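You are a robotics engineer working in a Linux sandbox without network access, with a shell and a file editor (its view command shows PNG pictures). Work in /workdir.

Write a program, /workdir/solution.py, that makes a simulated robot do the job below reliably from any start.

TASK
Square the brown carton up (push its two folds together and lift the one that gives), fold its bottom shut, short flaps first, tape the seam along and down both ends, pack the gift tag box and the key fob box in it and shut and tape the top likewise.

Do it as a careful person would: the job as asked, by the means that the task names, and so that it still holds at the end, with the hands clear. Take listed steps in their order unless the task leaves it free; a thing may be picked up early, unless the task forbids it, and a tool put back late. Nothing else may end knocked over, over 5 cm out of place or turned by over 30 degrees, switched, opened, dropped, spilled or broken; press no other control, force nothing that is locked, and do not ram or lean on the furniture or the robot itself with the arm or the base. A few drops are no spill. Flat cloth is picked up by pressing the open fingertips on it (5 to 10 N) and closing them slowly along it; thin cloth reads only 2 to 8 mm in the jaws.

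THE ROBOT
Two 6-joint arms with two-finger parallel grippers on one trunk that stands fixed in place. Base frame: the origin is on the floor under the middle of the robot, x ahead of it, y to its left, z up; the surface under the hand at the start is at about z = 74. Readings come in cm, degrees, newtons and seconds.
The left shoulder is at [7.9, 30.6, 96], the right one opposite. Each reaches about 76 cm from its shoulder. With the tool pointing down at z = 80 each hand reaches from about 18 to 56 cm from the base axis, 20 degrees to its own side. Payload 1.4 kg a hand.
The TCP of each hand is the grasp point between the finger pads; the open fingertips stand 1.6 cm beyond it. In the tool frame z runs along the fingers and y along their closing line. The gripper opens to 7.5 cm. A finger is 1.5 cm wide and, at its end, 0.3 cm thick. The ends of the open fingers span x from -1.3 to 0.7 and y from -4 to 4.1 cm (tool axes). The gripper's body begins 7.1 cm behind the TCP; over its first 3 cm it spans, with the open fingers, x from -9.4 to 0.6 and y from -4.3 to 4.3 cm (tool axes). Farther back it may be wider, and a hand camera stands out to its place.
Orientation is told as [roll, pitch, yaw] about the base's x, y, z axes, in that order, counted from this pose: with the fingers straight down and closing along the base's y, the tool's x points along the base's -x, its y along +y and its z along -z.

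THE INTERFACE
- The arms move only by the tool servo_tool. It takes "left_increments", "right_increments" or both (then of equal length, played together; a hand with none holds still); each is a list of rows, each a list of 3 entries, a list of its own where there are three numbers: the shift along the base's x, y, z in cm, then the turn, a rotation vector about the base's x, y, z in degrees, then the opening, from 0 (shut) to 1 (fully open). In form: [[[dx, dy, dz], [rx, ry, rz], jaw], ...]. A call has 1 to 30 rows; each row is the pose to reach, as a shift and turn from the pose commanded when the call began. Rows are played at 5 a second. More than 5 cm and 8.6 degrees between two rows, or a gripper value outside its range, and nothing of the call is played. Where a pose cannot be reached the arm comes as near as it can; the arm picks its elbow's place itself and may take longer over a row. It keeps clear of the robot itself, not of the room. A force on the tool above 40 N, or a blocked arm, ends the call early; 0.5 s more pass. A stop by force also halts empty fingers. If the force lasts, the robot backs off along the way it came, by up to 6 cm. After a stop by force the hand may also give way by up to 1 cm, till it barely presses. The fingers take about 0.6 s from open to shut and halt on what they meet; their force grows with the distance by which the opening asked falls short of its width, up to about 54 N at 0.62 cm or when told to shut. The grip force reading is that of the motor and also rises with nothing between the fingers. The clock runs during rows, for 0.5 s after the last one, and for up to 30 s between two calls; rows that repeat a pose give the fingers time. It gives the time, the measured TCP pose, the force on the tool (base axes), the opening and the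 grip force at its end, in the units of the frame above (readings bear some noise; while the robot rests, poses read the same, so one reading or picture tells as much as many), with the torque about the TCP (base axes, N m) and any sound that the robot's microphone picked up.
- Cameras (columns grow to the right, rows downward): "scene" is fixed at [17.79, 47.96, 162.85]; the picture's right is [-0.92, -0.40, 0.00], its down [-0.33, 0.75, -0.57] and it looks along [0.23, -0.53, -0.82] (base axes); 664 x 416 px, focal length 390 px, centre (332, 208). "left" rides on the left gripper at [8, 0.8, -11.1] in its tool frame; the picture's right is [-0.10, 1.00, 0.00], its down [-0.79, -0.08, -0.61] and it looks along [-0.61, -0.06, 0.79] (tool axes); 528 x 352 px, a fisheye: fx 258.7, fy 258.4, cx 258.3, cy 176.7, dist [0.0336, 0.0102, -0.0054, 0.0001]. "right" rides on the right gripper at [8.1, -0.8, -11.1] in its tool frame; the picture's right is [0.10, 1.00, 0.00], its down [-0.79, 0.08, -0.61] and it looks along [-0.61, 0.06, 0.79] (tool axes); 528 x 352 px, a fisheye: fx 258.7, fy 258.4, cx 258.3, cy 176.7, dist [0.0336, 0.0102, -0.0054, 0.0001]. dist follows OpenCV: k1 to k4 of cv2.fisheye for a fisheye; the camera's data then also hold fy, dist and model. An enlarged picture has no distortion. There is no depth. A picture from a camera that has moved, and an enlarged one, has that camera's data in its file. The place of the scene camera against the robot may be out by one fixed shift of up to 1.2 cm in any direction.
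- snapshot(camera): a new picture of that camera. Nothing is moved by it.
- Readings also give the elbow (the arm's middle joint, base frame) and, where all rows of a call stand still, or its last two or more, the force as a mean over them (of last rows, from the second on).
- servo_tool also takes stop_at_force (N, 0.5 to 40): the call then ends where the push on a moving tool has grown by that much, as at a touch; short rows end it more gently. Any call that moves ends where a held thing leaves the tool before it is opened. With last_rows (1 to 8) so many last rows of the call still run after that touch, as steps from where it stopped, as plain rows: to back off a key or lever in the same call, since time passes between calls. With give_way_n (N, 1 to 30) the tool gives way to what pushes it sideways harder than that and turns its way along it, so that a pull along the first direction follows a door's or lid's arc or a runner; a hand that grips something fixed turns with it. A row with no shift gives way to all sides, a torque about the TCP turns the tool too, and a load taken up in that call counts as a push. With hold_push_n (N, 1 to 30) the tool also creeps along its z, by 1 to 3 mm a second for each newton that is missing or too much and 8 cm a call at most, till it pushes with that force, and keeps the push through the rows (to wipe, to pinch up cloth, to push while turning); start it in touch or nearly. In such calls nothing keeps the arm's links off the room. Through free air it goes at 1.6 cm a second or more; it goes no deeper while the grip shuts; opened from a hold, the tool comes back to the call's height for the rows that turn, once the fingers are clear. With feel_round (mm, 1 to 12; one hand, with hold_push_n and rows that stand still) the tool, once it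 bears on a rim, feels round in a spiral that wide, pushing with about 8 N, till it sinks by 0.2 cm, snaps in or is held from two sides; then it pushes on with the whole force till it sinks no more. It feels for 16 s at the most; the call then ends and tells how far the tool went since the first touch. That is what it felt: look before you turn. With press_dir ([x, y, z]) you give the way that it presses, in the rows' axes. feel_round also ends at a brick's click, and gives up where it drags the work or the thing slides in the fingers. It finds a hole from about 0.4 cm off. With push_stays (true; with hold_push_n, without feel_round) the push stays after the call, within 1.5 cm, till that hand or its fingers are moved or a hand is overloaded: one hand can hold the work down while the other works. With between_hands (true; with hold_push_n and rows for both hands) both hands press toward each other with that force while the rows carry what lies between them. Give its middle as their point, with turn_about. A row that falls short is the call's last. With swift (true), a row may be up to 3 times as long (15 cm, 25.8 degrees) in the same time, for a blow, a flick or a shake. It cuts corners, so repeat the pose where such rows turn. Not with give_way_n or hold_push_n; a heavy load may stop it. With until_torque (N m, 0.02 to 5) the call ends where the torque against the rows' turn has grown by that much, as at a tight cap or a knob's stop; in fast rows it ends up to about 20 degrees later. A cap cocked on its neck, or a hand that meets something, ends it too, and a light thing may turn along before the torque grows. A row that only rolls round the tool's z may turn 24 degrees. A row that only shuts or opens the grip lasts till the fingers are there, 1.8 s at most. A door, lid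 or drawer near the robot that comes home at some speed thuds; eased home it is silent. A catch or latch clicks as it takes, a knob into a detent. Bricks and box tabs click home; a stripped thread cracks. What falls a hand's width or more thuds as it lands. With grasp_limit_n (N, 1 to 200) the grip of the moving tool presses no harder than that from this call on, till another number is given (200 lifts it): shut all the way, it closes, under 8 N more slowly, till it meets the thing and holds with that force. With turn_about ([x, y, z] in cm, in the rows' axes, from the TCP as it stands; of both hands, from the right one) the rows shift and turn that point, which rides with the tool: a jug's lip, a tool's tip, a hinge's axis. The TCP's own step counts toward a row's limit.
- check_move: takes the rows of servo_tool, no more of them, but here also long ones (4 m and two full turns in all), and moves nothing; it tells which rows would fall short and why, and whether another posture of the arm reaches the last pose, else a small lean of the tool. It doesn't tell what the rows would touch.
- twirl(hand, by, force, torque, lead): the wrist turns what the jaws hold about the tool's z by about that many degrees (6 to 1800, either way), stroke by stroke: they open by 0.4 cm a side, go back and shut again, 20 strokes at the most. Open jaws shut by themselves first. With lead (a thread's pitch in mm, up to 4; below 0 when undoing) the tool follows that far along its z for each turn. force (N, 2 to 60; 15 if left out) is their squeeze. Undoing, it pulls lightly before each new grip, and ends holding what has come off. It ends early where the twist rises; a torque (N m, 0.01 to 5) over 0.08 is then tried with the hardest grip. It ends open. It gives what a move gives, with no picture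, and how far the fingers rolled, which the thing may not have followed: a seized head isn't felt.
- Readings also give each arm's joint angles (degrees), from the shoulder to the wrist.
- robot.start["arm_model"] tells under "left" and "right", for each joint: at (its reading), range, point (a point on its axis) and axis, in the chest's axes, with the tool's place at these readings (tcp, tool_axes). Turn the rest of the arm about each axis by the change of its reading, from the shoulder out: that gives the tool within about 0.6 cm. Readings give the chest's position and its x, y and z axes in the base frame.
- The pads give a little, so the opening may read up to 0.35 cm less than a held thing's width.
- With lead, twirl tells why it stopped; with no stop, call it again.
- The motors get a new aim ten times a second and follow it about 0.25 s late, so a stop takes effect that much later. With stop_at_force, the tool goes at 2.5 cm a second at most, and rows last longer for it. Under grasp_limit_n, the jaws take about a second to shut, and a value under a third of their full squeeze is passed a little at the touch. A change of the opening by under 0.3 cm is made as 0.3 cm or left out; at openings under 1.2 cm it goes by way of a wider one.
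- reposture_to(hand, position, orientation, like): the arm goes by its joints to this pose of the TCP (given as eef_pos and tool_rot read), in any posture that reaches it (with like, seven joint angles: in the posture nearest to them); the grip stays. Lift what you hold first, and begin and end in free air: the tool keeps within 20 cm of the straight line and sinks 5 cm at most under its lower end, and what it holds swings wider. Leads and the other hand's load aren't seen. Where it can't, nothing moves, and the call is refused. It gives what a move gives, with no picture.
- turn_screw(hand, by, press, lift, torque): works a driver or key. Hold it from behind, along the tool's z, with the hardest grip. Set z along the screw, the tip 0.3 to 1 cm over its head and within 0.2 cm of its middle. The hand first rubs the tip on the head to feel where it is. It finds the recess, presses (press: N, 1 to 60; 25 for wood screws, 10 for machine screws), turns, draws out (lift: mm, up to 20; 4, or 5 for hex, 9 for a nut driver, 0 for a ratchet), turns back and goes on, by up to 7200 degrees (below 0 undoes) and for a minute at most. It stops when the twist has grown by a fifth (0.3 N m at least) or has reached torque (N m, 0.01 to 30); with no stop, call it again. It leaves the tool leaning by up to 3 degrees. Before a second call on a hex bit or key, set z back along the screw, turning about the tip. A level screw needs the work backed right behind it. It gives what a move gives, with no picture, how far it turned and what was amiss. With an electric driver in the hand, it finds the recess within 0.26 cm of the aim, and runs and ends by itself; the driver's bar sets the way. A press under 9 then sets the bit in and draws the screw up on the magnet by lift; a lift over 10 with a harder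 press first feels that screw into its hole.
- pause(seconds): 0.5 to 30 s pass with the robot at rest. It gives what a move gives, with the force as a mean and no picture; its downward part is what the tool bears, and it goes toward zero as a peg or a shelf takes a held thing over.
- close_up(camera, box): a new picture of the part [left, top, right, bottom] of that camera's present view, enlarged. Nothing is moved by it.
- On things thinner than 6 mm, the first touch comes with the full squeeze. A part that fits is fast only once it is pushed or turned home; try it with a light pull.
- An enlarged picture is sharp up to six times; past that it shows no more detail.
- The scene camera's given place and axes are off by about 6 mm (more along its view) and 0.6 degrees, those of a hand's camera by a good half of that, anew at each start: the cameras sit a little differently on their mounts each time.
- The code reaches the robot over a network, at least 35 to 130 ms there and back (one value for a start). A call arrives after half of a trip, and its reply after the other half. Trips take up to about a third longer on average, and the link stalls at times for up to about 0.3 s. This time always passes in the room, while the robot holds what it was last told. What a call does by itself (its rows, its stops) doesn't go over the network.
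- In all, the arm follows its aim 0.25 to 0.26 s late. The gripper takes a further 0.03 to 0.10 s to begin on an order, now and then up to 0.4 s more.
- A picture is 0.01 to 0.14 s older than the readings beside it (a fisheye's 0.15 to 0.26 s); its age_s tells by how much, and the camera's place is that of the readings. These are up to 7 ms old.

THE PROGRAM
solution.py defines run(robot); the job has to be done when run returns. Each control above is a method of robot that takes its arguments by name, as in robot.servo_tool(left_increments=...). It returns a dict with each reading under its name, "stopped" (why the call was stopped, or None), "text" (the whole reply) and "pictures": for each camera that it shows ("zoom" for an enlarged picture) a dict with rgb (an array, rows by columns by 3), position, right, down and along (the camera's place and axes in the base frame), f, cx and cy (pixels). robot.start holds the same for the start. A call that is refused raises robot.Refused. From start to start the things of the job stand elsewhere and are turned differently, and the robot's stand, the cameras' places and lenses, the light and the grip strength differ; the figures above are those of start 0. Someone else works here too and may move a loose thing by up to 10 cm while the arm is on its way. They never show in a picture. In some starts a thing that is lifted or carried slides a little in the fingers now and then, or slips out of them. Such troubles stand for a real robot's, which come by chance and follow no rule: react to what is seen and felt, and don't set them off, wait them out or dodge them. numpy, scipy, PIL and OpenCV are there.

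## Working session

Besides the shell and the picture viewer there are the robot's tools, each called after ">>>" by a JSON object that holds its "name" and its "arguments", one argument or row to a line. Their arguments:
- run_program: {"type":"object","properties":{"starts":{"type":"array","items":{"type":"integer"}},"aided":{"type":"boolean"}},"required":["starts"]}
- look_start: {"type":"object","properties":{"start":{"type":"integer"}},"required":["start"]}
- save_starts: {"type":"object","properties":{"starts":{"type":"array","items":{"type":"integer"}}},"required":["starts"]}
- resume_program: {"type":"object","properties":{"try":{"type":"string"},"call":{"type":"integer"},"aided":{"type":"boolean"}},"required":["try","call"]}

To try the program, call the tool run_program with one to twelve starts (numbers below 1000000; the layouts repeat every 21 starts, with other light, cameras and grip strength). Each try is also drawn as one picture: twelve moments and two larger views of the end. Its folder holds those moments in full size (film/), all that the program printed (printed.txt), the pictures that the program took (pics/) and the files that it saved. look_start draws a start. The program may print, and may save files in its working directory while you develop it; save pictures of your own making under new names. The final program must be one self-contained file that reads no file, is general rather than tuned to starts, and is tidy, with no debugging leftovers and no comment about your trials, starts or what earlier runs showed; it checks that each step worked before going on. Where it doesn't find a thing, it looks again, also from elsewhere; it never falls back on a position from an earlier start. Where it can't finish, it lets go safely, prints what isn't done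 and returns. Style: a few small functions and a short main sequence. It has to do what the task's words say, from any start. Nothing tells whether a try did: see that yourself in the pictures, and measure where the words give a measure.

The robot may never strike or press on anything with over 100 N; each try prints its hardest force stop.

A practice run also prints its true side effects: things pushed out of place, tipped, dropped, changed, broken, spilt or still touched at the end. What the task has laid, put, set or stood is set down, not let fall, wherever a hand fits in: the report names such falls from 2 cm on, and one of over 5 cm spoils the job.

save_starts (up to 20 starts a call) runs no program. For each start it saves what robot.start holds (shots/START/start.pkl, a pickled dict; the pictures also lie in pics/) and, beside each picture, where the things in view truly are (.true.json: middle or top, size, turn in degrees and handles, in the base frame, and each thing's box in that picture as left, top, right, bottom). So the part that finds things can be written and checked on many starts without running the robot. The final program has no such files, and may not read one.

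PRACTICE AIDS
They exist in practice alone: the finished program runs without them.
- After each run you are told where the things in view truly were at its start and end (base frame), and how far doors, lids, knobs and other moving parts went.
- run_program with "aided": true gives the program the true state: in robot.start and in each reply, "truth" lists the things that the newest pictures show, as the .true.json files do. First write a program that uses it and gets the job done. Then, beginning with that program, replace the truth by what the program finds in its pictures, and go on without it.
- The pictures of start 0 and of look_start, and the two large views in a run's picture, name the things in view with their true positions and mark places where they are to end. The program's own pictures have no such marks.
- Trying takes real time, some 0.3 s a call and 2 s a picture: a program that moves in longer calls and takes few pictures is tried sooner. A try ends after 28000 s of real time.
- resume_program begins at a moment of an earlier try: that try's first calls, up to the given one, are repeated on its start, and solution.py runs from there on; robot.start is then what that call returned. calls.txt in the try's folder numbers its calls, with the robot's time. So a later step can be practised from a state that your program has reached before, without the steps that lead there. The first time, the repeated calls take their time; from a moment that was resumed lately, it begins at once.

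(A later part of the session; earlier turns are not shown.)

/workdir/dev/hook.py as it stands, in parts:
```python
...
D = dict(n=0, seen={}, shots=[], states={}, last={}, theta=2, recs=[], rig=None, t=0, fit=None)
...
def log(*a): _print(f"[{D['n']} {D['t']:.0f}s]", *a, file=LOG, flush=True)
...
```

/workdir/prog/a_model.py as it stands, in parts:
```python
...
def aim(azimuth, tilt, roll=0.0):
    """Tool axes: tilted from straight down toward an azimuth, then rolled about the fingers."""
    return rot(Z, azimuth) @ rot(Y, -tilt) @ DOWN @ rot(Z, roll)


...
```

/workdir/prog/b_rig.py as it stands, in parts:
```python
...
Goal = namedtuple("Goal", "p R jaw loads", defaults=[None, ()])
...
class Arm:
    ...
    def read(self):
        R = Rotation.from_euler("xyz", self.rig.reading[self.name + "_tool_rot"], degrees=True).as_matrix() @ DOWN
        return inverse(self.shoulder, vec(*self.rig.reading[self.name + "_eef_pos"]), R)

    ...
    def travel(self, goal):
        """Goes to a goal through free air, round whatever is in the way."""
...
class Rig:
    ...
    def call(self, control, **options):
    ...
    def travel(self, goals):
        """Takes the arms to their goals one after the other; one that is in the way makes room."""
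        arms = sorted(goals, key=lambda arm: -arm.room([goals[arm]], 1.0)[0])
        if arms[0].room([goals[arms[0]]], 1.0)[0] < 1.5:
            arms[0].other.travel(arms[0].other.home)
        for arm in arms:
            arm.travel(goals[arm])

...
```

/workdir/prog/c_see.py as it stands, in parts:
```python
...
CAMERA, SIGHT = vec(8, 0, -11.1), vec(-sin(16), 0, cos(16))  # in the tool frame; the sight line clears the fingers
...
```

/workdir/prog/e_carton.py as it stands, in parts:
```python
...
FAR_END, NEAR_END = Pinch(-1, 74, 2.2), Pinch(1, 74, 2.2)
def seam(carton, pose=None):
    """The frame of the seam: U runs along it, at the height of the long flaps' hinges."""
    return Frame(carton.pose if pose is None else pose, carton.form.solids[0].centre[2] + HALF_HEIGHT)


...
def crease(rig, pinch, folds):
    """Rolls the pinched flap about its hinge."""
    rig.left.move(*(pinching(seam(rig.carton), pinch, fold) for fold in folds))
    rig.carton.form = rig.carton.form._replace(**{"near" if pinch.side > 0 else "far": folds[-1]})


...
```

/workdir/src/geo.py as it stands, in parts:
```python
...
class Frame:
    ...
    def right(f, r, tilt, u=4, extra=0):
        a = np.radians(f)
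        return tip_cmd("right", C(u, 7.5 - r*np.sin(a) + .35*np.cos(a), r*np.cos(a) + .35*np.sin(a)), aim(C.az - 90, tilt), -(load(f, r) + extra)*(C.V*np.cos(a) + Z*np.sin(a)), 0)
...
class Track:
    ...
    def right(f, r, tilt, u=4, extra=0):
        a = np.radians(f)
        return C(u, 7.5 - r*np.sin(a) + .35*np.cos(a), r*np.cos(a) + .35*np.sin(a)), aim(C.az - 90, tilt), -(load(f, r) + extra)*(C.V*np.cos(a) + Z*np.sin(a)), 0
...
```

```bash
cd /workdir && cat dev/hook.py; cat b.sh lg.sh sm.sh rs.sh; cat dev/ed.py; cat dry2.sh; cat dev/marg.py; cat tmp/t7.py; ls runs 2>/dev/null | tail; ls
```

```text
# ================= dev hook
import sys, pickle, zlib
np.set_printoptions(precision=1, suppress=True, linewidth=200)
D = dict(n=0, seen={}, shots=[], states={}, last={}, theta=2, recs=[], rig=None, t=0, fit=None)
NAMES = {"F": "brown carton", "R": "brown carton right wall", "B": "brown carton back wall", "L": "brown carton left wall"}
for _s, _n in (("F", "front"), ("R", "right"), ("B", "back"), ("L", "left")):
    NAMES[_s + "BF"], NAMES[_s + "TF"] = f"brown carton {_n} bottom flap", f"brown carton {_n} top flap"
def panels(theta, flaps):
    u, w, n = np.eye(3); s = u * cos(theta) + n * sin(theta); L = -11 * u + n * CARD / 2; out = []
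    for name, a, e, ln, hh, inward in (("F", L, u, 22, 5.05, n), ("R", L + 22 * u, s, 15, 4.7, np.cross(s, w)), ("B", L + 15 * s, u, 22, 5.05, -n), ("L", L, s, 15, 4.7, -np.cross(s, w))):
        mid = a + e * ln / 2 - inward * CARD / 2; out.append((name, mid))
        for end, sg in (("B", -1), ("T", 1)):
            f = flaps.get(name + end + "F", 0); out.append((name + end + "F", mid + sg * w * hh + (sg * w * cos(f) + inward * sin(f)) * 3.8))
    return out
def true_carton(S=None):
    S = S or D["seen"]; now = lambda k: S[NAMES[k]]["now"]
    th = [now(k) if k != "B" else 180 - now(k) for k in "LRB" if NAMES[k] in S]
    theta = D["theta"] = th[0] if th else D["theta"]
    flaps = {k: now(k) for k in NAMES if len(k) == 3 and NAMES[k] in S}
    B = panels(theta, flaps); mid = np.mean([b[1] for b in B if len(b[0]) == 1], 0)
    M = np.array([b[1] - mid for b in B if NAMES[b[0]] in S]); P = np.array([S[NAMES[b[0]]]["centre"] for b in B if NAMES[b[0]] in S])
    if len(P) < 3: return None
    A = Rotation.align_vectors(P - P.mean(0), M - M.mean(0))[0].as_matrix()
    return P.mean(0) - A @ M.mean(0), A, theta, flaps
def true_pose(thing):
    S = D["seen"]
    if thing.colour == "brown":
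        t = true_carton()
        if t is None: return None, ""
        c, A, th, fl = t; up = np.abs(A[2]).argmax()
        return vec(*c[:2], bearing(A[:, 1 if up == 0 else 0])), f"z{c[2]:.1f} tilt{np.degrees(np.arccos(min(1,abs(A[2, up])))):.0f} th{th:.0f} " + " ".join(f"{k[:2]}{v:.0f}" for k, v in fl.items() if abs(v) > 3)
    t = S.get({"tape gun": "blue tape gun"}.get(thing.name, thing.name))
    if t is None: return None, ""
    return (vec(*t["handles"][0][:2], t["yaw"]), "") if thing.colour == "blue" else (vec(*t["centre"][:2], t["yaw"] + 90), f"z{t['centre'][2]:.1f}")
def where(k=2):
    f, N = sys._getframe(1), []
    while f:
        if f.f_code.co_name[0] not in "<_" and f.f_code.co_name != "print" and f.f_code.co_name not in ("call", "play", "move", "both", "roll", "run", "go", "where", "log", "recognise", "tell"): N.append(f.f_code.co_name)
        if f.f_code.co_name == "run": break
        f = f.f_back
    return "<".join(N[:k])
LOG, _print, MAX_TROUBLE = open("log.txt", "w"), print, 7
def log(*a): _print(f"[{D['n']} {D['t']:.0f}s]", *a, file=LOG, flush=True)
def print(*a):
    log(*a); _print(f"[{D['n']}]", *a); D["troubles"] = D.get("troubles", 0) + (a[0] == "Trouble:")
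    if D["troubles"] > MAX_TROUBLE: raise Abort
class Abort(BaseException): pass
def tell(thing, tag=""):
    p, info = true_pose(thing)
    if p is None: return log(tag, thing.name, thing.pose, "no truth")
    e = thing.pose - p; e[2] = wrap(e[2], period=180)
    log(tag, thing.name.split()[1], thing.pose, "err", e, info)
def state(rig):
    return dict(arms=[(a.errors, a.order, a.give, a.jaw, a.mount, a.held and a.held.name, a.grasp) for a in rig.arms], casts=[list(a.casts) for a in rig.arms], n=D["n"], extra={k: v for k, v in vars(rig).items() if isinstance(v, (int, float, np.ndarray, bool))},
                things={t.name: (t.pose.copy(), tuple(t.form) if isinstance(t.form, Form) else None, t in rig.things, getattr(t, "home", None)) for t in (rig.carton, rig.tags, rig.fobs, rig.gun)})
def restore(rig, S):
    T = {t.name: t for t in rig.things}; D["n"] = S["n"]; vars(rig).update(S.get("extra", {}))
    for a, s in zip(rig.arms, S["arms"]): a.errors, a.order, a.give, a.jaw, a.mount, held, a.grasp = s; a.held = T.get(held)
    for a, c in zip(rig.arms, S.get("casts", ())): a.casts = c
    for name, (pose, form, there, home) in S["things"].items():
        t = T[name]; t.pose = pose; t.home = home
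        if form: t.form = Form(*form)
        if not there: rig.things.remove(t)
class _Robot:
    def __init__(s, r): s.r, s.start, s.Refused = r, r.start, r.Refused
    def __getattr__(s, name):
        def _f(**k):
            rig = D["rig"]
            if rig: D["states"][D["n"]] = pickle.dumps(state(rig))
            D["n"] += 1
            try: r = getattr(s.r, name)(**k)
            except s.Refused as e: log("REFUSED", where(), e); raise
            D["t"] = r.get("t", D["t"])
            if r.get("truth"): D["seen"] = {t["name"]: t for t in r["truth"]}
            if r.get("stopped"): log("STOP", where(), r["stopped"])
            for l in r["text"].splitlines():
                if l.startswith("heard:") or "out of reach" in l: log(where(), l[:150])
            if rig:
                for t in (rig.tags, rig.fobs, rig.gun):
                    p = true_pose(t)[0]
                    if p is not None:
                        if t.name in D["last"] and length(p[:2] - D["last"][t.name][:2]) > 1.5 and t not in (rig.left.held, rig.right.held): log("MOVED", t.name, D["last"][t.name], p, where())
                        D["last"][t.name] = p
            if name == "snapshot" and k["camera"] != "scene":
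                D["shots"].append((k["camera"], r["pictures"][k["camera"]], {**{a: b for a, b in rig.reading.items() if a not in ("pictures", "truth")}, "errors": (rig.left.errors.copy(), rig.right.errors.copy()), "seen": D["seen"], "n": D["n"]}))
            return r
        return _f
_look, _recognise, _best_fit, _calibrate, _run, _move = Arm.look, recognise, best_fit, calibrate, run, Rig.move
def look(arm):
    v = _look(arm); v.index = len(D["shots"]) - 1; return v
Arm.look = look
def best_fit(*a):
    f = _best_fit(*a); D["fit"].append(f); return f
def recognise(thing, views, forms=(), *a, **k):
    D["fit"] = []; before = thing.pose.copy(); D["recs"].append((D["n"], thing.name, before, [tuple(f) for f in forms or [thing.form] if isinstance(f, Form)], [v.index for v in views], a, k, where()))
    ok = _recognise(thing, views, forms, *a, **k); f = max(D["fit"], key=worth)
    tell(thing, f"{'' if ok else 'NOT FOUND '}{where()} #{len(D['recs']) - 1} {f.count}/{f.share:.2f} d{length((thing.pose - before)[:2]):.1f} " + (f.form[0][:2] + ",".join(f"{x:.0f}" for x in f.form[1:5]) if isinstance(f.form, Form) and f.form != FLAT else ""))
    return ok
def calibrate(rig, count):
    s = _calibrate(rig, count); tell(rig.carton, f"calib {s:.2f} L{rig.left.errors[:9]} R{rig.right.errors[:9]}"); return s
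def move(rig, ways, *a, **k):
    _move(rig, ways, *a, **k); w = where(1)
    if w == "run_tape" and rig.right in ways:
        C, a = seam(rig.carton), rig.right; p, R = a.pose(); G = R @ a.grasp[1].T; r = held_frame(a)(*ROLLER)
        log("  roller", C.of(r), "push", a.push(r, [(p + G @ (rig.gun.balance - a.grasp[0]), -Z * rig.gun.weight)]) @ C.axes, "axis", np.degrees(G[:, 2] @ C.axes)[::2], "slope %.0f" % np.degrees(np.arctan2(-G[2, 0], -G[:, 0] @ C.U)), "slack %.0f" % a.slack(ways[a]), true_pose(rig.carton)[0], true_pose(rig.carton)[1][:14])
    elif any(x in w for x in VERBOSE):
        t = true_pose(rig.carton)
        log(" ", w, *[f"{arm.name[0]} miss{arm.pose()[0] - g[-1].p}" for arm, g in ways.items()], t[0], t[1])
Rig.move = move
VERBOSE = ("slide", "push_folds", "tumble", "centre", "short", "crease", "drag", "shut_flaps", "run_tape", "lower_in")
RESUME, ONLY = None, None
class _Rig(Rig):
    def __init__(s, robot):
        if RESUME and not robot.start.get("pictures", {}).keys() >= {"left", "right"}:
            robot.start = {**robot.start, "pictures": {h: dict(position=NONE, right=X, down=Y, along=Z) for h in ("left", "right")}}
        super().__init__(robot); D["rig"] = s
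        if RESUME: restore(s, pickle.loads(RESUME))
Rig = _Rig
def run(robot):
    r = _Robot(robot); D["seen"] = {t["name"]: t for t in robot.start.get("truth", [])}
    if ONLY: STEPS[:] = ONLY
    STEPS[:] = [(n, (lambda rig, n=n, f=f: (log("=====", n), f(rig)))) for n, f in STEPS]
    try: _run(r)
    except Abort: pass
    finally:
        pickle.dump((robot.start, D["shots"], D["seen"], D["recs"]), open("data.pkl", "wb")); pickle.dump(D["states"], open("states.pkl", "wb"))
#!/bin/bash
# b.sh [hook.py ...] : solution.py = prog/*.py + hooks
cd /workdir; cat prog/*.py > solution.py
for f in "$@"; do cat "$f" >> solution.py; done
python3 -m pyflakes solution.py 2>/dev/null; python3 -c "compile(open('solution.py').read(),'s','exec')"
#!/bin/bash
# lg.sh RUN [from-call] [to-call] [width]
cd /workdir; awk -v a=${2:-0} -v b=${3:-9999} '{n=substr($1,2)+0; if(n>=a&&n<=b) print}' runs/$1/log.txt | sed 's/ tilt0//; s/  */ /g; s/\[ /[/g; s/ \]/]/g; s/ carton \[/ [/' | cut -c1-${4:-190}
#!/bin/bash
# sm.sh RUN : the notable lines of a log
cd /workdir; ./lg.sh $1 0 9999 ${2:-170} | grep -E "=====|Trouble|NOT FOUND|STOP|REFUSED|MOVED|calib|find<(square|turn_to|fold_flaps|tape_shut|place|lay_out)|heard: [^r]|heard: .*[^p]$|Done|Not done|out of reach" | grep -v "find<tape_shut.* gun"
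#!/bin/bash
# rs.sh RUN CALL 'python: ONLY = ...' : build for resume_program
cd /workdir; python3 - "$@" > tmp/_resume.py <<'P'
import sys,pickle
S=pickle.load(open(f'runs/{sys.argv[1]}/states.pkl','rb')); n=int(sys.argv[2])
a,b=pickle.loads(S[n-1]),pickle.loads(S.get(n,S[n-1])); b['n']=n
b['arms']=[(y[0],x[1],x[2],x[3],*y[4:]) for x,y in zip(a['arms'],b['arms'])]
print('RESUME =',repr(pickle.dumps(b))); print(sys.argv[3])
P
./b.sh dev/hook.py tmp/_resume.py
def sub(f,a,b):
    f={'a':'a_model','b':'b_rig','c':'c_see','d':'d_handle','e':'e_carton','f':'f_main'}.get(f,f); f=f if '/' in f else f'/workdir/prog/{f}.py'
    s=open(f).read(); assert s.count(a)==1,(f,a,s.count(a)); open(f,'w').write(s.replace(a,b))
def span(f,a,b,new):
    """replace from a up to (not including) b"""
    f={'a':'a_model','b':'b_rig','c':'c_see','d':'d_handle','e':'e_carton','f':'f_main'}.get(f,f); f=f if '/' in f else f'/workdir/prog/{f}.py'
    s=open(f).read(); assert s.count(a)==1,(f,a,s.count(a)); i=s.index(a); j=s.index(b,i+1) if b else len(s); open(f,'w').write(s[:i]+new+s[j:])
#!/bin/bash
cd /workdir; (python3 dev/dry.py "$1" "$3" $4 > tmp/d1.txt 2>&1 &  python3 dev/dry.py "$2" "$3" $4 > tmp/d2.txt 2>&1; wait); cat tmp/d1.txt tmp/d2.txt | cut -c1-200
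"""Margins of a primitive without playing it."""
exec(open('/workdir/dev/lib.py').read())
REC=[]
def note(rig,ways):
    f=sys._getframe(2)
    while f.f_code.co_name in('move','both','roll','go','<lambda>'): f=f.f_back
    for stage in zip(*ways.values()):
        for arm,g in zip(ways,stage):
            arm.order,arm.give=arm.solve(g); arm.jaw=arm.jaw if g.jaw is None else g.jaw
        C=[];r=dict(m=(99,''),stand=99,sh=99)
        for arm in rig.arms:
            q=arm.order; h,b=arm.held,arm.errors; arm.held=None; arm.errors=b*0
            c,rad=arm.spheres(q[None],arm.jaw); arm.held,arm.errors=h,b; C.append((c[0],rad))
            if arm in ways:
                r['m']=min(r['m'],(margin(q),arm.name[0]+str(np.minimum(q-LIMITS[:,0],LIMITS[:,1]-q).argmin()+1)))
                r['stand']=min(r['stand'],min((s.distance(c[0])-rad)[rad==0].min() for s in ROOM[1:3])); r['sh']=min(r['sh'],length(c[0]-arm.shoulder)[rad==0].min())
        (a,ra),(b,rb)=C; r['apart']=(cdist(a,b)-ra[:,None]-rb).min(); r['at']=f'{f.f_code.co_name}:{f.f_lineno}'; REC.append(r)
Rig.move=lambda rig,ways,**k: note(rig,ways)
Arm.travel=lambda arm,g: note(arm.rig,{arm:[g]})
Arm.grip=lambda arm,jaw,f=0: setattr(arm,'jaw',jaw)
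Arm.read=lambda arm: arm.order+arm.give if hasattr(arm,'give') else inverse(arm.shoulder,*arm.home[:2])
Rig.call=lambda *a,**k: None
def check(*a): pass
def confirm(*a): pass
_m=Mock(globals(),13)
def fresh(seed=0):
    rig=Rig(_m); rng=np.random.default_rng(seed)
    if seed:
        for arm in rig.arms: arm.errors[:6]=np.r_[rng.normal(0,.6,3),rng.choice([-1,1])*rng.uniform(1,4.5),rng.normal(0,1.2),rng.normal(0,2.5)]
    return rig,rng
def trial(label,fn,pose,form,n=8,jit=(.7,.7,2.5)):
    R=[]
    for seed in range(n):
        rig,rng=fresh(seed); REC.clear(); rig.carton.pose=vec(*pose)+(rng.normal(0,1,3)*jit if seed else 0); rig.carton.form=form; fn(rig)
        R.append([min((r[k],r['at']) for r in REC) for k in ('m','apart','stand','sh')])
    w=[min(x) for x in zip(*R)]
    print(f"{label} {pose} margin {R[0][0][0][0]:.1f}/{w[0][0][0]:.1f} {w[0][0][1]}@{w[0][1].split(':')[1]}",*[f"{k} {a[0]:.1f}/{b[0]:.1f}@{b[1].split(':')[1]}" for k,a,b in zip(('apart','stand','sh'),R[0][1:],w[1:])])
exec(open('/workdir/dev/marg.py').read())
Arm.tip=lambda arm: (lambda p,R,*_: p+R@TIP)(*forward(arm.base(),arm.order+arm.give+arm.errors[:6]))
Arm.pose=lambda arm: forward(arm.base(),arm.order+arm.give+arm.errors[:6])[:2]
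def ast(C,u,z,gap,push=NONE): return fingertip(C(u, 0, z), aim(C.azimuth + 180+YAW, np.interp(z, (1, 9), (TILT, 36))), gap / OPENING, push)
def tp(rig):
    C=seam(rig.carton); left=rig.left
    left.move(ast(C,U,5,7.5),ast(C,U,.4,3,-Z*20))
    g=taping_grasp(rig); rig.right.held,rig.right.grasp=rig.gun,g; rig.right.jaw=0.29; rig.heard=[]
    inward, down = C.U * 6, -Z * 6.5
    roll(rig, (-WALL, -4.8, 87, inward), (-WALL, 0, 87, inward))
    roll(rig, (STOP, TOP, 87, down))
    left.move(ast(C, U+.5, -.2, 3, -Z * 8), ast(C, U+.5, -.2, 3), ast(C, U+1.5, 1.5, 3), ast(C, 14, 4, 3))
for U,STOP,TILT,YAW in ((1.5,-6.5,20,0),(3,-7.5,20,0),(4,-7.5,20,0),(3,-7.5,26,0),(3,-7.5,30,0),(3,-7.5,26,-10),(3,-7.5,26,10),(3,-7.5,20,-12)):
  for form in (Form('standing',88,90,90,98),):
    trial(f'{U,STOP,TILT,YAW}',tp,tuple(TAPING),form,16,(.7,.7,2.5))
108_start62
109_start62
110_start62
111_start21
111_start22
111_start23
111_start25
112_start21
113_start21
114_start21
b.sh
dev
dry.py
dry2.sh
exp
fit2.py
fit3.py
fitcam.py
last.sh
lg.sh
mk.sh
mont.py
pic.py
pics
pr.sh
prog
reg.sh
rs.sh
runs
shots
sm.sh
solution.py
src
start0
td.py
tmp
```

```bash
cd /workdir && for r in 111_start21 111_start22 111_start23 111_start25; do echo "== $r"; ./lg.sh $r 0 9999 150 | grep -B1 -E "confirm<(take_flap|shut_flaps)" | grep -v '^--' | grep -E "confirm|find<" | cut -c1-130; done | head -120
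```

```text
== 111_start21
[241 438s] find<fold_flaps #22 166/0.91 d0.6 st90,-4,0,98 [41.9 -0.8 88.4] err [-0.2 0.7 -0.4] z86.6 th91 RB106 LB96
[244 442s] confirm<take_flap #23 109/0.94 d1.0 st90,-0,-1,98 [42.5 -1.7 89.7] err [0.4 -0.1 0.9] z86.6 th91 RB105 LB96
[261 478s] find<fold_flaps #24 258/0.83 d0.4 st88,43,1,98 [51.2 -19.7 97.3] err [0.1 -0.3 -0.3] z86.6 th87 RB96 BB44 LB96
[265 484s] confirm<take_flap #25 113/0.72 d0.6 st90,40,0,97 [51.7 -19.5 98.8] err [0.7 -0.1 1.1] z86.6 th87 RB96 BB44 LB96
[284 520s] confirm<shut_flaps #27 126/0.82 d0.3 st88,47,46,94 [45. -1.7 160.8] err [0.2 0.4 -0.8] z86.6 th87 FB43 RB96 BB45 LB96
[404 776s] confirm<take_flap #43 91/0.88 d0.6 st93,2,3,8 [44.4 -1.5 175.8] err [-0.5 0.5 -1.2] z79.2 th87 FB90 RB93 BB90 LB93
[474 912s] find<fold_flaps #53 163/0.95 d0.5 st92,-2,2,98 [42.5 -1.5 89.8] err [-0.1 0.2 -0.9] z79.2 th87 FB90 RT96 BB90 LB90 LT94
[477 916s] confirm<take_flap #54 108/0.86 d0.5 st92,0,-2,98 [42.6 -2. 91.3] err [0. -0.2 0.6] z79.2 th87 FB90 RT96 BB90 LB90 LT94
[494 953s] find<fold_flaps #55 293/0.81 d1.4 st92,43,3,98 [50.6 -20.6 95.6] err [-0.1 -0.5 0.1] z79.2 th87 FB90 RB92 RT96 BB90 BT4
[498 959s] confirm<take_flap #56 116/0.76 d1.1 st93,40,-1,98 [51.2 -21.4 96.8] err [0.6 -1.4 1.3] z79.2 th87 FB90 RB92 RT96 BB90 B
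[517 996s] confirm<shut_flaps #58 101/0.74 d0.9 st92,35,31,100 [43.5 -3. 158.] err [-0.3 -0.8 -1.] z79.3 th89 FB90 FT27 RT96 BB90 
== 111_start22
[218 369s] find<fold_flaps #20 127/0.93 d0.1 st89,-3,0,98 [41.7 -1. 91.9] err [0. 0. -0.3] z86.6 th88 RB108 LB96
[221 373s] confirm<take_flap #21 115/0.91 d0.6 st88,1,-2,98 [42.2 -1. 93.3] err [0.6 0.1 1.1] z86.6 th88 RB108 LB96
[238 408s] find<fold_flaps #22 235/0.75 d0.7 st88,43,1,98 [51.3 -20.2 97.1] err [0.4 -0.5 -0.1] z86.6 th87 RB95 BB44 LB95
[242 414s] confirm<take_flap #23 101/0.64 d0.8 st89,38,-1,98 [51.9 -20.7 98.4] err [1. -1. 1.2] z86.6 th87 RB95 BB44 LB95
[261 448s] confirm<shut_flaps #25 119/0.93 d0.4 st88,46,33,99 [43.8 -1.1 159.6] err [0.2 0.4 -0.8] z86.6 th87 FB30 RB95 BB44 LB95
[289 510s] find<tape_shut #29 238/0.82 d2.4 st88,37,40,96 [40.6 -4.2 151.2] err [0.3 0. -0.1] z86.6 th87 FB38 RB95 BB37 LB96
[293 518s] confirm<take_flap #30 127/0.73 d0.3 st89,38,39,96 [40.9 -4.2 152.1] err [0.6 0. 0.8] z86.6 th87 FB38 RB95 BB37 LB96
[304 533s] find<place_carton #31 288/0.90 d0.5 st88,56,38,96 [44.9 -2.6 162.5] err [0.5 0. 0.1] z86.6 th87 FB38 RB95 BB38 LB96
[307 536s] confirm<shut_flaps #32 122/0.92 d0.4 st88,42,40,97 [44.7 -2.2 162.] err [0.3 0.4 -0.4] z86.6 th87 FB38 RB95 BB38 LB96
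[348 653s] find<tape_shut #36 312/0.84 d0.3 st88,88,89,97 [44.8 -2.4 161.7] err [0.3 -0.2 -0.5] z86.6 th87 FB90 RB95 BB90 LB95
[351 657s] confirm<shut_flaps #37 117/0.92 d0.5 st88,90,89,97 [44.8 -1.9 161.4] err [0.3 0.2 -0.8] z86.6 th87 FB90 RB95 BB90 LB95
[394 776s] find<tape_shut #41 252/0.77 d0.6 st88,63,58,98 [44.9 -2.3 160.6] err [0.3 -0.6 -0.9] z86.6 th88 FB90 RB95 BB90 LB95
[397 780s] confirm<shut_flaps #42 94/0.77 d0.9 st89,88,50,97 [45. -1.5 161.2] err [0.4 0.3 -0.4] z86.6 th88 FB90 RB95 BB90 LB95
[503 1012s] confirm<take_flap #56 102/0.94 d0.6 st93,2,6,9 [44.4 -1.7 179.7] err [-0.5 0.2 -0.7] z79.2 th88 FB90 RB92 BB90 LB92
[573 1145s] find<fold_flaps #66 122/0.98 d0.6 st91,-1,-0,98 [42.5 -1.8 89.9] err [0.2 0.3 -0.9] z79.2 th88 FB90 RT96 BB90 LB90 LT9
[576 1148s] confirm<take_flap #67 100/0.78 d0.7 st91,1,-4,98 [42.7 -2.4 91.6] err [0.4 -0.3 0.8] z79.2 th88 FB90 RT96 BB90 LB90 LT
[593 1184s] find<fold_flaps #68 320/0.81 d1.3 st92,42,1,98 [50.5 -20.3 94.8] err [0.2 -0.6 -0.5] z79.2 th87 FB90 RB92 RT96 BB90 BT
[597 1190s] confirm<take_flap #69 91/0.61 d0.6 st93,40,-1,97 [50.9 -19.9 96.5] err [0.7 -0.1 1.1] z79.2 th87 FB90 RB92 RT96 BB90 B
[616 1225s] confirm<shut_flaps #71 122/0.98 d0.3 st92,47,46,98 [44.7 -2.5 158.8] err [0. 0.2 -0.4] z79.2 th89 FB90 FT44 RT96 BB90 
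== 111_start23
[262 459s] find<fold_flaps #26 122/0.88 d0.5 st89,-1,-7,98 [42.3 -1.1 86.9] err [0.6 -0.1 -2.3] z86.6 th90 RB106 LB96
[265 463s] confirm<take_flap #27 75/0.80 d0.4 st89,1,-4,98 [42.7 -1.1 89.1] err [1. -0. -0.] z86.6 th90 RB105 LB96
[282 498s] find<fold_flaps #28 233/0.80 d0.1 st88,36,-1,98 [51.5 -19.6 96.4] err [0.3 -0.3 -1.2] z86.6 th87 RB95 BB43 LB95
[286 504s] confirm<take_flap #29 91/0.56 d0.5 st89,36,-1,97 [51.9 -19.3 97.7] err [0.7 -0. 0.1] z86.6 th87 RB95 BB43 LB95
[305 539s] confirm<shut_flaps #31 107/0.86 d0.3 st88,47,45,98 [45.3 -2.1 160.3] err [0.9 0.4 -1.4] z86.6 th87 FB44 RB95 BB44 LB95
[410 771s] confirm<take_flap #45 90/0.87 d0.7 st94,2,4,5 [44.9 -1.6 174.2] err [-0.2 0.6 -1.7] z79.2 th87 FB90 RB92 BB90 LB92
[495 930s] find<fold_flaps #58 100/0.77 d0.4 st93,-1,-3,98 [42.1 -1.7 90.3] err [0.2 0.1 -1.4] z79.2 th87 FB90 RT96 BB90 LB90 LT94
[498 935s] confirm<take_flap #59 87/0.71 d0.4 st92,1,-4,98 [42.5 -1.6 92.1] err [0.5 0.2 0.4] z79.2 th87 FB90 RT96 BB90 LB90 LT94
[515 970s] find<fold_flaps #60 334/0.90 d1.2 st93,41,-0,98 [51. -20.6 95.1] err [0.2 -0.3 -1.5] z79.2 th87 FB90 RB92 RT96 BB90 BT4
[519 976s] confirm<take_flap #61 77/0.50 d0.4 st94,35,-2,97 [51.3 -20.4 96.8] err [0.5 -0.1 0.2] z79.2 th87 FB90 RB92 RT96 BB90 BT
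[538 1013s] confirm<shut_flaps #63 125/1.00 d0.1 st93,41,46,98 [45. -3.7 157.6] err [0.6 0.1 -1.6] z79.3 th89 FB90 FT44 RT96 BB90 
== 111_start25
[215 379s] find<fold_flaps #20 167/0.91 d0.5 st90,-5,-1,98 [41.6 -0.6 88.9] err [-0.2 0.8 -0.5] z86.6 th91 RB106 LB96
[218 383s] confirm<take_flap #21 101/0.92 d0.8 st90,-0,-1,98 [42. -1.3 90.3] err [0.1 0.2 1.] z86.6 th91 RB106 LB96
[235 419s] find<fold_flaps #22 271/0.76 d0.8 st88,43,-1,98 [51.5 -20.3 98.] err [0.1 -0.5 0.5] z86.6 th87 RB96 BB44 LB96
[239 425s] confirm<take_flap #23 129/0.82 d0.5 st88,39,-0,98 [51.8 -20.8 98.7] err [0.4 -0.9 1.1] z86.6 th87 RB96 BB44 LB96
[258 460s] confirm<shut_flaps #25 112/0.88 d0.2 st88,47,37,96 [44.5 -1.6 158.5] err [0.4 0.3 -0.2] z86.6 th88 FB30 RB95 BB45 LB96
[272 482s] find<tape_shut #27 319/0.86 d3.2 st89,47,39,98 [43.2 -4.5 159.5] err [0.1 0.4 -1.9] z86.6 th88 FB39 RB95 BB47 LB96
[276 488s] confirm<take_flap #28 122/0.75 d0.4 st89,43,37,98 [43.3 -4.8 162.3] err [0.1 0.1 0.9] z86.6 th88 FB39 RB95 BB47 LB96
[287 503s] find<place_carton #29 250/0.82 d0.5 st88,47,38,98 [44.8 -2.6 161.3] err [0.2 0.3 -0.4] z86.6 th87 FB37 RB95 BB47 LB95
[290 506s] confirm<shut_flaps #30 106/0.85 d0.1 st88,48,39,99 [45. -2.6 161.4] err [0.4 0.3 -0.3] z86.6 th87 FB37 RB95 BB47 LB95
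[396 736s] confirm<take_flap #44 98/0.91 d0.3 st92,1,-0,3 [44.7 -1.8 177.8] err [-0.3 0.4 -0.7] z79.2 th87 FB90 RB92 BB90 LB93
[466 869s] find<fold_flaps #54 170/0.89 d0.2 st93,-2,-0,98 [42.4 -1.5 90.4] err [-0.1 0.4 -0.8] z79.2 th87 FB90 RT96 BB90 LB90 LT9
[469 873s] confirm<take_flap #55 96/0.80 d0.2 st93,0,-1,98 [42.4 -1.7 91.8] err [-0.1 0.2 0.6] z79.2 th87 FB90 RT96 BB90 LB90 LT97
[486 909s] find<fold_flaps #56 304/0.84 d1.3 st93,42,1,97 [50.8 -20.6 96.6] err [0. -0. 0.4] z79.2 th87 FB90 RB92 RT96 BB90 BT43 L
[490 916s] confirm<take_flap #57 105/0.67 d0.4 st94,40,-5,97 [51.2 -20.7 96.3] err [0.4 -0.2 0.1] z79.2 th87 FB90 RB92 RT96 BB90 B
[509 952s] confirm<shut_flaps #59 123/0.97 d0.1 st92,46,45,97 [45. -2.1 159.6] err [0.3 0.2 -0.3] z79.3 th89 FB90 FT44 RT96 BB90 B
```

```bash
cd /workdir && for r in 111_start21 111_start22 111_start23 111_start25; do echo "== $r"; ./sm.sh $r | grep -E "Trouble|=====|MOVED|STOP" | cut -c1-140; done; ./lg.sh 111_start25 225 275 200
```

```text
== 111_start21
[0 0s] ===== finding the things
[46 60s] ===== making room
[73 116s] Trouble: right hand out of reach, approached as far as the arm can: row 1 (row 1: the arm can't take that pose from this posture; 
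[90 145s] Trouble: left hand out of reach, approached as far as the arm can: row 1 (row 1: the arm can't take that pose from this posture; s
[170 292s] ===== squaring the carton up
[212 376s] ===== folding the bottom shut
[281 516s] ===== taping the bottom
[325 639s] ===== packing the boxes
[360 699s] Trouble: the brown carton may have been moved
[461 886s] ===== folding the top shut
[483 932s] MOVED gift tag box [42.5 -8.4 -3.] [50.3 -25.9 2.] drag_by_flap<fold_flaps
[483 932s] MOVED key fob box [42.3 -1.8 179.] [49.5 -19.4 183.] drag_by_flap<fold_flaps
[503 970s] MOVED gift tag box [52.1 -25.1 3.] [54.5 -24.7 5.] crease<set_crease
[503 970s] MOVED key fob box [50.8 -18.6 184.] [52.6 -18.4 187.] crease<set_crease
[505 978s] MOVED gift tag box [54.4 -24.7 5.] [51.5 -25.2 0.] crease<set_crease
[505 978s] MOVED key fob box [52.6 -18.5 187.] [50.6 -18.7 181.] crease<set_crease
[506 982s] MOVED gift tag box [51.5 -25.2 0.] [50. -4.7 66.] drag_by_flap<fold_flaps
[506 982s] MOVED key fob box [50.6 -18.7 181.] [43.7 -2.8 247.] drag_by_flap<fold_flaps
[514 992s] ===== taping the top
[518 1003s] MOVED key fob box [43.8 -2.4 245.] [44.8 -0.7 236.] shut_flaps<tape_shut
[533 1042s] STOP run_tape<tape_shut stopped in row 13 (left hand): the held thing left the tool; the commanded pose is now the measured one
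[533 1042s] MOVED gift tag box [50.7 -3.5 55.] [51.7 -2.1 44.] run_tape<tape_shut
[533 1042s] MOVED key fob box [44.8 -0.5 237.] [46.5 2. 225.] run_tape<tape_shut
[533 1042s] Trouble: stopped in row 13 (left hand): the held thing left the tool; the commanded pose is now the measured one
[535 1048s] STOP travel<let_go stopped in row 17 (right hand): the held thing left the tool; the commanded pose is now the measured one
[535 1048s] MOVED gift tag box [51.7 -2.1 44.] [51.5 -3.6 37.] travel<let_go
[556 1087s] Trouble: no hand can move the tape gun
[560 1092s] Trouble: no hand can move the tape gun
== 111_start22
[0 0s] ===== finding the things
[46 57s] ===== making room
[147 231s] ===== squaring the carton up
[189 312s] ===== folding the bottom shut
[258 445s] ===== taping the bottom
[275 487s] Trouble: the roller hasn't come over the far edge
[381 761s] STOP put_down<tape_shut stopped in row 1 (right hand): the held thing left the tool; the commanded pose is now the measured one
[381 761s] Trouble: stopped in row 1 (right hand): the held thing left the tool; the commanded pose is now the measured one
[438 900s] ===== packing the boxes
[560 1120s] ===== folding the top shut
[582 1164s] MOVED gift tag box [42.3 -9.3 182.] [50.3 -26.2 186.] drag_by_flap<fold_flaps
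[582 1164s] MOVED key fob box [41.8 -2.3 -2.] [49.3 -19.3 2.] drag_by_flap<fold_flaps
[605 1213s] MOVED gift tag box [51.9 -26.6 186.] [51.2 -5.2 250.] drag_by_flap<fold_flaps
[605 1213s] MOVED key fob box [50.6 -19.8 1.] [44.5 -3.5 66.] drag_by_flap<fold_flaps
[613 1222s] ===== taping the top
[662 1352s] Trouble: the tape gun may have been moved
== 111_start23
[0 0s] ===== finding the things
[52 71s] ===== making room
[153 249s] ===== squaring the carton up
[183 303s] Trouble: the fold doesn't give
[219 375s] ===== folding the bottom shut
[225 389s] Trouble: the brown carton may have been moved
[302 536s] ===== taping the bottom
[345 654s] ===== packing the boxes
[445 834s] MOVED key fob box [60. 21.2 -11.] [65.2 13.5 -13.] take<relocate
[446 838s] Trouble: the key fob box isn't in the fingers
[482 905s] ===== folding the top shut
[504 950s] MOVED gift tag box [42.2 -8.8 1.] [50.6 -26.6 6.] drag_by_flap<fold_flaps
[504 950s] MOVED key fob box [41.4 -1.8 -1.] [49.3 -19.7 3.] drag_by_flap<fold_flaps
[527 999s] MOVED gift tag box [52.3 -26.6 5.] [51. -6.2 68.] drag_by_flap<fold_flaps
[527 999s] MOVED key fob box [50.7 -19.7 3.] [44.2 -4.5 65.] drag_by_flap<fold_flaps
[535 1009s] ===== taping the top
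== 111_start25
[0 0s] ===== finding the things
[46 59s] ===== making room
[146 236s] ===== squaring the carton up
[186 320s] ===== folding the bottom shut
[255 457s] ===== taping the bottom
[259 466s] STOP shut_flaps<tape_shut stopped in row 22 (left hand): the held thing left the tool; the commanded pose is now the measured one
[259 466s] Trouble: stopped in row 22 (left hand): the held thing left the tool; the commanded pose is now the measured one
[331 621s] ===== packing the boxes
[453 844s] ===== folding the top shut
[475 889s] MOVED gift tag box [42.8 -8.7 2.] [51. -26.4 5.] drag_by_flap<fold_flaps
[475 889s] MOVED key fob box [41.9 -2. -1.] [49.6 -19.8 3.] drag_by_flap<fold_flaps
[498 939s] MOVED gift tag box [52.8 -26.1 6.] [51.2 -4.5 70.] drag_by_flap<fold_flaps
[498 939s] MOVED key fob box [51.2 -19.5 3.] [44.5 -3.1 67.] drag_by_flap<fold_flaps
[506 948s] ===== taping the top
[225 402s] crease l miss[-0. -0.1 0.4] [51.2 -19.6 -83.2] z86.8 tilt1 th87 RB96 BB82 LB96
[227 410s] crease l miss[0.2 -0.2 0.1] [51.3 -19.8 -82.4] z86.6 th87 RB96 BB44 LB96
[235 419s] find<fold_flaps #22 271/0.76 d0.8 st88,43,-1,98 [51.5 -20.3 98.] err [0.1 -0.5 0.5] z86.6 th87 RB96 BB44 LB96
[239 425s] confirm<take_flap #23 129/0.82 d0.5 st88,39,-0,98 [51.8 -20.8 98.7] err [0.4 -0.9 1.1] z86.6 th87 RB96 BB44 LB96
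[242 431s] drag_by_flap l miss[0.1 -0.2 0.2] [51. -18.8 -82.3] z86.7 th88 RB96 BB44 LB96
[243 433s] crease l miss[0.8 -0.3 1.6] [52.1 -18.6 -81.6] z87.6 tilt5 th90 FB20 RB96 BB44 LB96
[244 436s] crease l miss[1.9 0.1 5.3] [52. -19.4 -80.] z89.9 tilt22 th90 FB51 RB96 BB44 LB96
[246 444s] crease l miss[0. -0.2 0.2] [51. -18.9 -82.8] z86.8 tilt1 th87 FB42 RB95 BB44 LB96
[247 448s] drag_by_flap l miss[0.2 -0.1 0.5] [44.1 -2.4 -17.1] z87.0 tilt2 th87 FB42 RB95 BB44 LB96
[255 457s] find<fold_flaps #24 264/0.85 d1.1 st88,46,32,98 [44.3 -1.6 158.5] err [0.2 0.3 -0.2] z86.6 th88 FB30 RB95 BB45 LB96
[255 457s] ===== taping the bottom
[258 460s] confirm<shut_flaps #25 112/0.88 d0.2 st88,47,37,96 [44.5 -1.6 158.5] err [0.4 0.3 -0.2] z86.6 th88 FB30 RB95 BB45 LB96
[259 466s] STOP shut_flaps<tape_shut stopped in row 22 (left hand): the held thing left the tool; the commanded pose is now the measured one
[259 466s] Trouble: stopped in row 22 (left hand): the held thing left the tool; the commanded pose is now the measured one
[266 475s] find<tape_shut #26 66/0.96 d0.4 gun [46.7 -46.6 -101.] err [-0.4 -0.4 1.] 
[272 482s] find<tape_shut #27 319/0.86 d3.2 st89,47,39,98 [43.2 -4.5 159.5] err [0.1 0.4 -1.9] z86.6 th88 FB39 RB95 BB47 LB96
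```

```bash
cd /workdir && for r in 111_start21 111_start22 111_start23 111_start25; do echo "== $r"; ./lg.sh $r 0 9999 150 | grep -E " crease l" | cut -c1-130; done; cat dev/zz.py; ls tmp/*.py | head -50; cat tmp/_resume.py | tail -n +2 | cut -c1-400
```

```text
== 111_start21
[247 448s] crease l miss[-0.1 -0.1 0.1] [42. -1.6 -90.2] z86.8 tilt1 th88 RB108 BB29 LB96
[251 461s] crease l miss[-0.1 -0.1 0.3] [51. -19.4 -83.7] z86.8 tilt1 th87 RB96 BB82 LB96
[253 469s] crease l miss[0.1 0.1 -0.1] [51.1 -19.4 -82.3] z86.6 th87 RB96 BB44 LB96
[269 491s] crease l miss[1.1 -0.1 1.7] [52.1 -19.2 -81.5] z87.7 tilt6 th91 FB18 RB96 BB44 LB96
[270 494s] crease l miss[0.4 -0.2 0.8] [51.4 -19.4 -81.7] z87.2 tilt3 th89 FB79 RB96 BB44 LB96
[272 502s] crease l miss[-0.1 0.1 -0.] [50.8 -19.2 -82.6] z86.6 th87 FB43 RB96 BB44 LB96
[480 922s] crease l miss[0.1 0. 0.3] [42.6 -1.7 90.9] z79.2 th87 FB90 RT96 BB90 BT30 LB90 LT94
[484 935s] crease l miss[-0.6 -0.5 0.2] [50.5 -19.9 94.6] z79.2 th87 FB90 RT96 BB90 BT83 LB90 LT89
[486 943s] crease l miss[-0.3 -0.4 0.2] [50.6 -20. 95.5] z79.2 th87 FB90 RT96 BB90 BT44 LB90 LT84
[502 967s] crease l miss[0.4 -0.3 1.3] [51.2 -18.5 98.2] z79.8 tilt5 th89 FB90 FT21 RB92 RT96 BB90 BT42 LB90 LT85
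[503 970s] crease l miss[3.3 0.8 5.5] [53.4 -18.1 100.6] z82.4 tilt20 th89 FB90 FT50 RB92 RT96 BB90 BT42 LB90 LT88
[505 978s] crease l miss[0.1 -0.1 0.2] [50.8 -18.6 95.5] z79.3 th89 FB90 FT41 RB92 RT96 BB90 BT42 LB90 LT87
== 111_start22
[224 379s] crease l miss[-0.1 -0. 0.3] [41.4 -1.1 -87.1] z86.7 tilt1 th89 RB110 BB29 LB95
[228 391s] crease l miss[-0.2 -0.2 0.3] [50.7 -19.7 -84.] z86.7 th87 RB95 BB83 LB95
[230 399s] crease l miss[0.1 -0.1 0.2] [50.9 -19.7 -82.7] z86.7 th87 RB95 BB44 LB95
[246 421s] crease l miss[0.9 -0.1 1.7] [51.5 -18.4 -81.5] z87.8 tilt6 th90 FB19 RB95 BB44 LB95
[247 424s] crease l miss[1.8 0.2 5.] [51.5 -19.1 -79.8] z89.8 tilt21 th89 FB52 RB95 BB44 LB95
[249 432s] crease l miss[-0.1 -0.1 0.2] [50.2 -18.7 -83.1] z86.8 tilt1 th87 FB42 RB95 BB44 BT3 LB95
[579 1154s] crease l miss[-0. -0. 0.4] [42.2 -2.2 91.4] z79.2 th88 FB90 RT96 BB90 BT30 LB90 LT100
[583 1167s] crease l miss[-0.5 -0.4 0.3] [50.3 -19.7 94.7] z79.2 th87 FB90 RT96 BB90 BT82 LB90 LT89
[585 1175s] crease l miss[-0.4 -0.4 0.3] [50.3 -19.8 95.3] z79.2 th87 FB90 RT96 BB90 BT44 LB90 LT84
[601 1197s] crease l miss[0.4 -0.2 1.2] [51.1 -19.7 98.2] z79.8 tilt5 th89 FB90 FT22 RB92 RT96 BB90 BT41 LB90 LT85
[602 1200s] crease l miss[0.1 -0.1 0.1] [51. -19.7 97.2] z79.3 tilt1 th89 FB90 FT82 RB92 RT96 BB90 BT41 LB90 LT89
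[604 1208s] crease l miss[0.2 -0.1 0.1] [51.1 -19.6 96.9] z79.3 th89 FB90 FT42 RB92 RT96 BB90 BT41 LB90 LT87
== 111_start23
[268 469s] crease l miss[-0.3 0. 0.4] [42. -0.9 -90.6] z86.8 tilt1 th90 RB109 BB27 LB95
[272 481s] crease l miss[-0.1 -0.2 0.7] [51.3 -19.4 -83.5] z86.8 tilt1 th87 RB95 BB81 LB95
[274 489s] crease l miss[0.2 -0. 0.3] [51.2 -19.3 -82.6] z86.7 th87 RB95 BB43 LB95
[290 512s] crease l miss[1. -0.2 1.5] [52. -19.2 -80.9] z87.6 tilt5 th90 FB21 RB95 BB43 LB95
[291 514s] crease l miss[0.2 -0.2 0.9] [51. -19.4 -81.5] z87.2 tilt4 th88 FB79 RB95 BB43 LB95
[293 522s] crease l miss[-0.1 0. -0.1] [50.6 -19.2 -83.] z86.7 th87 FB45 RB95 BB43 LB95
[501 941s] crease l miss[-0.2 -0.2 0.5] [41.9 -1.7 91.7] z79.2 th87 FB90 RT96 BB90 BT28 LB90 LT94
[505 953s] crease l miss[-0.5 -0.4 0.5] [50.7 -20.1 95.8] z79.2 th87 FB90 RT96 BB90 BT82 LB90 LT89
[507 961s] crease l miss[-0.3 -0.5 0.5] [50.8 -20.2 96.6] z79.2 th87 FB90 RT96 BB90 BT42 LB90 LT84
[523 983s] crease l miss[0.4 -0.2 1.1] [51.4 -19.8 98.6] z79.7 tilt4 th89 FB90 FT24 RB92 RT96 BB90 BT39 LB90 LT85
[524 986s] crease l miss[0.2 -0.2 0.3] [51.3 -19.8 98.1] z79.4 tilt1 th89 FB90 FT82 RB92 RT96 BB90 BT39 LB90 LT89
[526 994s] crease l miss[0.2 -0. -0.] [51.2 -19.6 97.5] z79.3 th89 FB90 FT44 RB92 RT96 BB90 BT39 LB90 LT87
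== 111_start25
[221 390s] crease l miss[-0.1 0. 0.4] [41.6 -1.5 -89.3] z86.8 tilt1 th89 RB108 BB29 LB96
[225 402s] crease l miss[-0. -0.1 0.4] [51.2 -19.6 -83.2] z86.8 tilt1 th87 RB96 BB82 LB96
[227 410s] crease l miss[0.2 -0.2 0.1] [51.3 -19.8 -82.4] z86.6 th87 RB96 BB44 LB96
[243 433s] crease l miss[0.8 -0.3 1.6] [52.1 -18.6 -81.6] z87.6 tilt5 th90 FB20 RB96 BB44 LB96
[244 436s] crease l miss[1.9 0.1 5.3] [52. -19.4 -80.] z89.9 tilt22 th90 FB51 RB96 BB44 LB96
[246 444s] crease l miss[0. -0.2 0.2] [51. -18.9 -82.8] z86.8 tilt1 th87 FB42 RB95 BB44 LB96
[472 879s] crease l miss[0.1 0.2 0.3] [42.3 -2. 91.8] z79.2 th87 FB90 RT96 BB90 BT30 LB90 LT98
[476 892s] crease l miss[-0.5 -0.4 0.3] [50.7 -20.3 95.5] z79.2 th87 FB90 RT96 BB90 BT83 LB90 LT89
[478 900s] crease l miss[-0.3 -0.4 0.2] [50.8 -20.5 96.3] z79.2 th87 FB90 RT96 BB90 BT44 LB90 LT84
[494 924s] crease l miss[0.1 -0.2 1.] [51.3 -19.7 98.5] z79.7 tilt4 th89 FB90 FT24 RB92 RT96 BB90 BT41 LB90 LT85
[495 927s] crease l miss[0.1 -0. 0.3] [51.6 -19.7 97.7] z79.3 tilt1 th89 FB90 FT82 RB92 RT96 BB90 BT41 LB90 LT89
[497 935s] crease l miss[0.1 -0.1 -0.] [51.6 -19.5 97.8] z79.3 th89 FB90 FT44 RB92 RT96 BB90 BT41 LB90 LT87
import sys,glob; from PIL import Image
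F=sorted(glob.glob(f'/workdir/runs/{sys.argv[1]}/z*.png')); c=int(sys.argv[2]); w=1500//c; I=[Image.open(f) for f in F]; h=w*I[0].height//I[0].width
m=Image.new('RGB',(w*c,h*(-(-len(I)//c)))); [m.paste(i.resize((w,h)),(w*(k%c),h*(k//c))) for k,i in enumerate(I)]; m.save('/workdir/tmp/m.png')
tmp/_resume.py
tmp/cl.py
tmp/e1.py
tmp/g1.py
tmp/h1.py
tmp/hv.py
tmp/k1.py
tmp/lib.py
tmp/o.py
tmp/p1.py
tmp/r1.py
tmp/r2.py
tmp/r3.py
tmp/r4.py
tmp/s10.py
tmp/s2.py
tmp/s3.py
tmp/s4.py
tmp/s5.py
tmp/s6.py
tmp/s7.py
tmp/s8.py
tmp/s9.py
tmp/search.py
tmp/sw.py
tmp/t1.py
tmp/t10.py
tmp/t2.py
tmp/t3.py
tmp/t4.py
tmp/t5.py
tmp/t6.py
tmp/t7.py
tmp/t8.py
tmp/t9.py
tmp/v1.py
tmp/v10.py
tmp/v11.py
tmp/v12.py
tmp/v13.py
tmp/v14.py
tmp/v2.py
tmp/v3.py
tmp/v3b.py
tmp/v4.py
tmp/v5.py
tmp/v6.py
tmp/v7.py
tmp/v8.py
tmp/v9.py
def probe(rig):
    a=rig.right; t=rig.tags; pose=vec(50,12,0)
    R=aim(-80,48); rig.left.travel(Goal(vec(47,12,82)-R@(SIGHT*30+CAMERA),R,1.0))
    def tr(tag):
        rig.call("pause",seconds=.5)
        r=rig.robot.close_up(camera="left",box=[130,0,400,190]); cv2.imwrite(f"z{D['n']}.png",r["pictures"]["zoom"]["rgb"][::-1,::-1,::-1])
        log(tag,"read",forward(a.shoulder,a.read())[0],"order",forward(a.shoulder,a.order)[0],"model",a.pose()[0],D["seen"].get("gift tag box"))
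    a.move(grasping(a.grasp,Frame(pose))); tr("unloaded")
    with suppress(Failed): a.grip(.89)
    tr("open")
ONLY=[("probe",probe)]; tidy_up=lambda rig:0
```

```bash
cd /workdir && cat > tmp/p1.py <<'E'
def probe(rig):
    a=rig.left; C=seam(rig.carton)
    R=aim(-10,40); rig.right.travel(Goal(C(6,0,2)-R@(SIGHT*33+CAMERA),R,1.0))
    for f in (0,8,16,24,32,45,55,65,75):
        crease(rig,NEAR_END,(f,)); rig.call("pause",seconds=.5)
        log(f,"defl",a.order-a.read(),"q",a.read(), "F",rig.reading["left_force"],rig.reading["left_ft_torque"])
        if f in (8,24,32,55,65,75):
            r=rig.robot.close_up(camera="right",box=[110,0,430,230]); cv2.imwrite(f"z{D['n']}.png",r["pictures"]["zoom"]["rgb"][:,:,::-1])
ONLY=[("probe",probe)]; tidy_up=lambda rig:0
E
./rs.sh 111_start25 242 "$(cat tmp/p1.py)"
```

```text
(no output)
```

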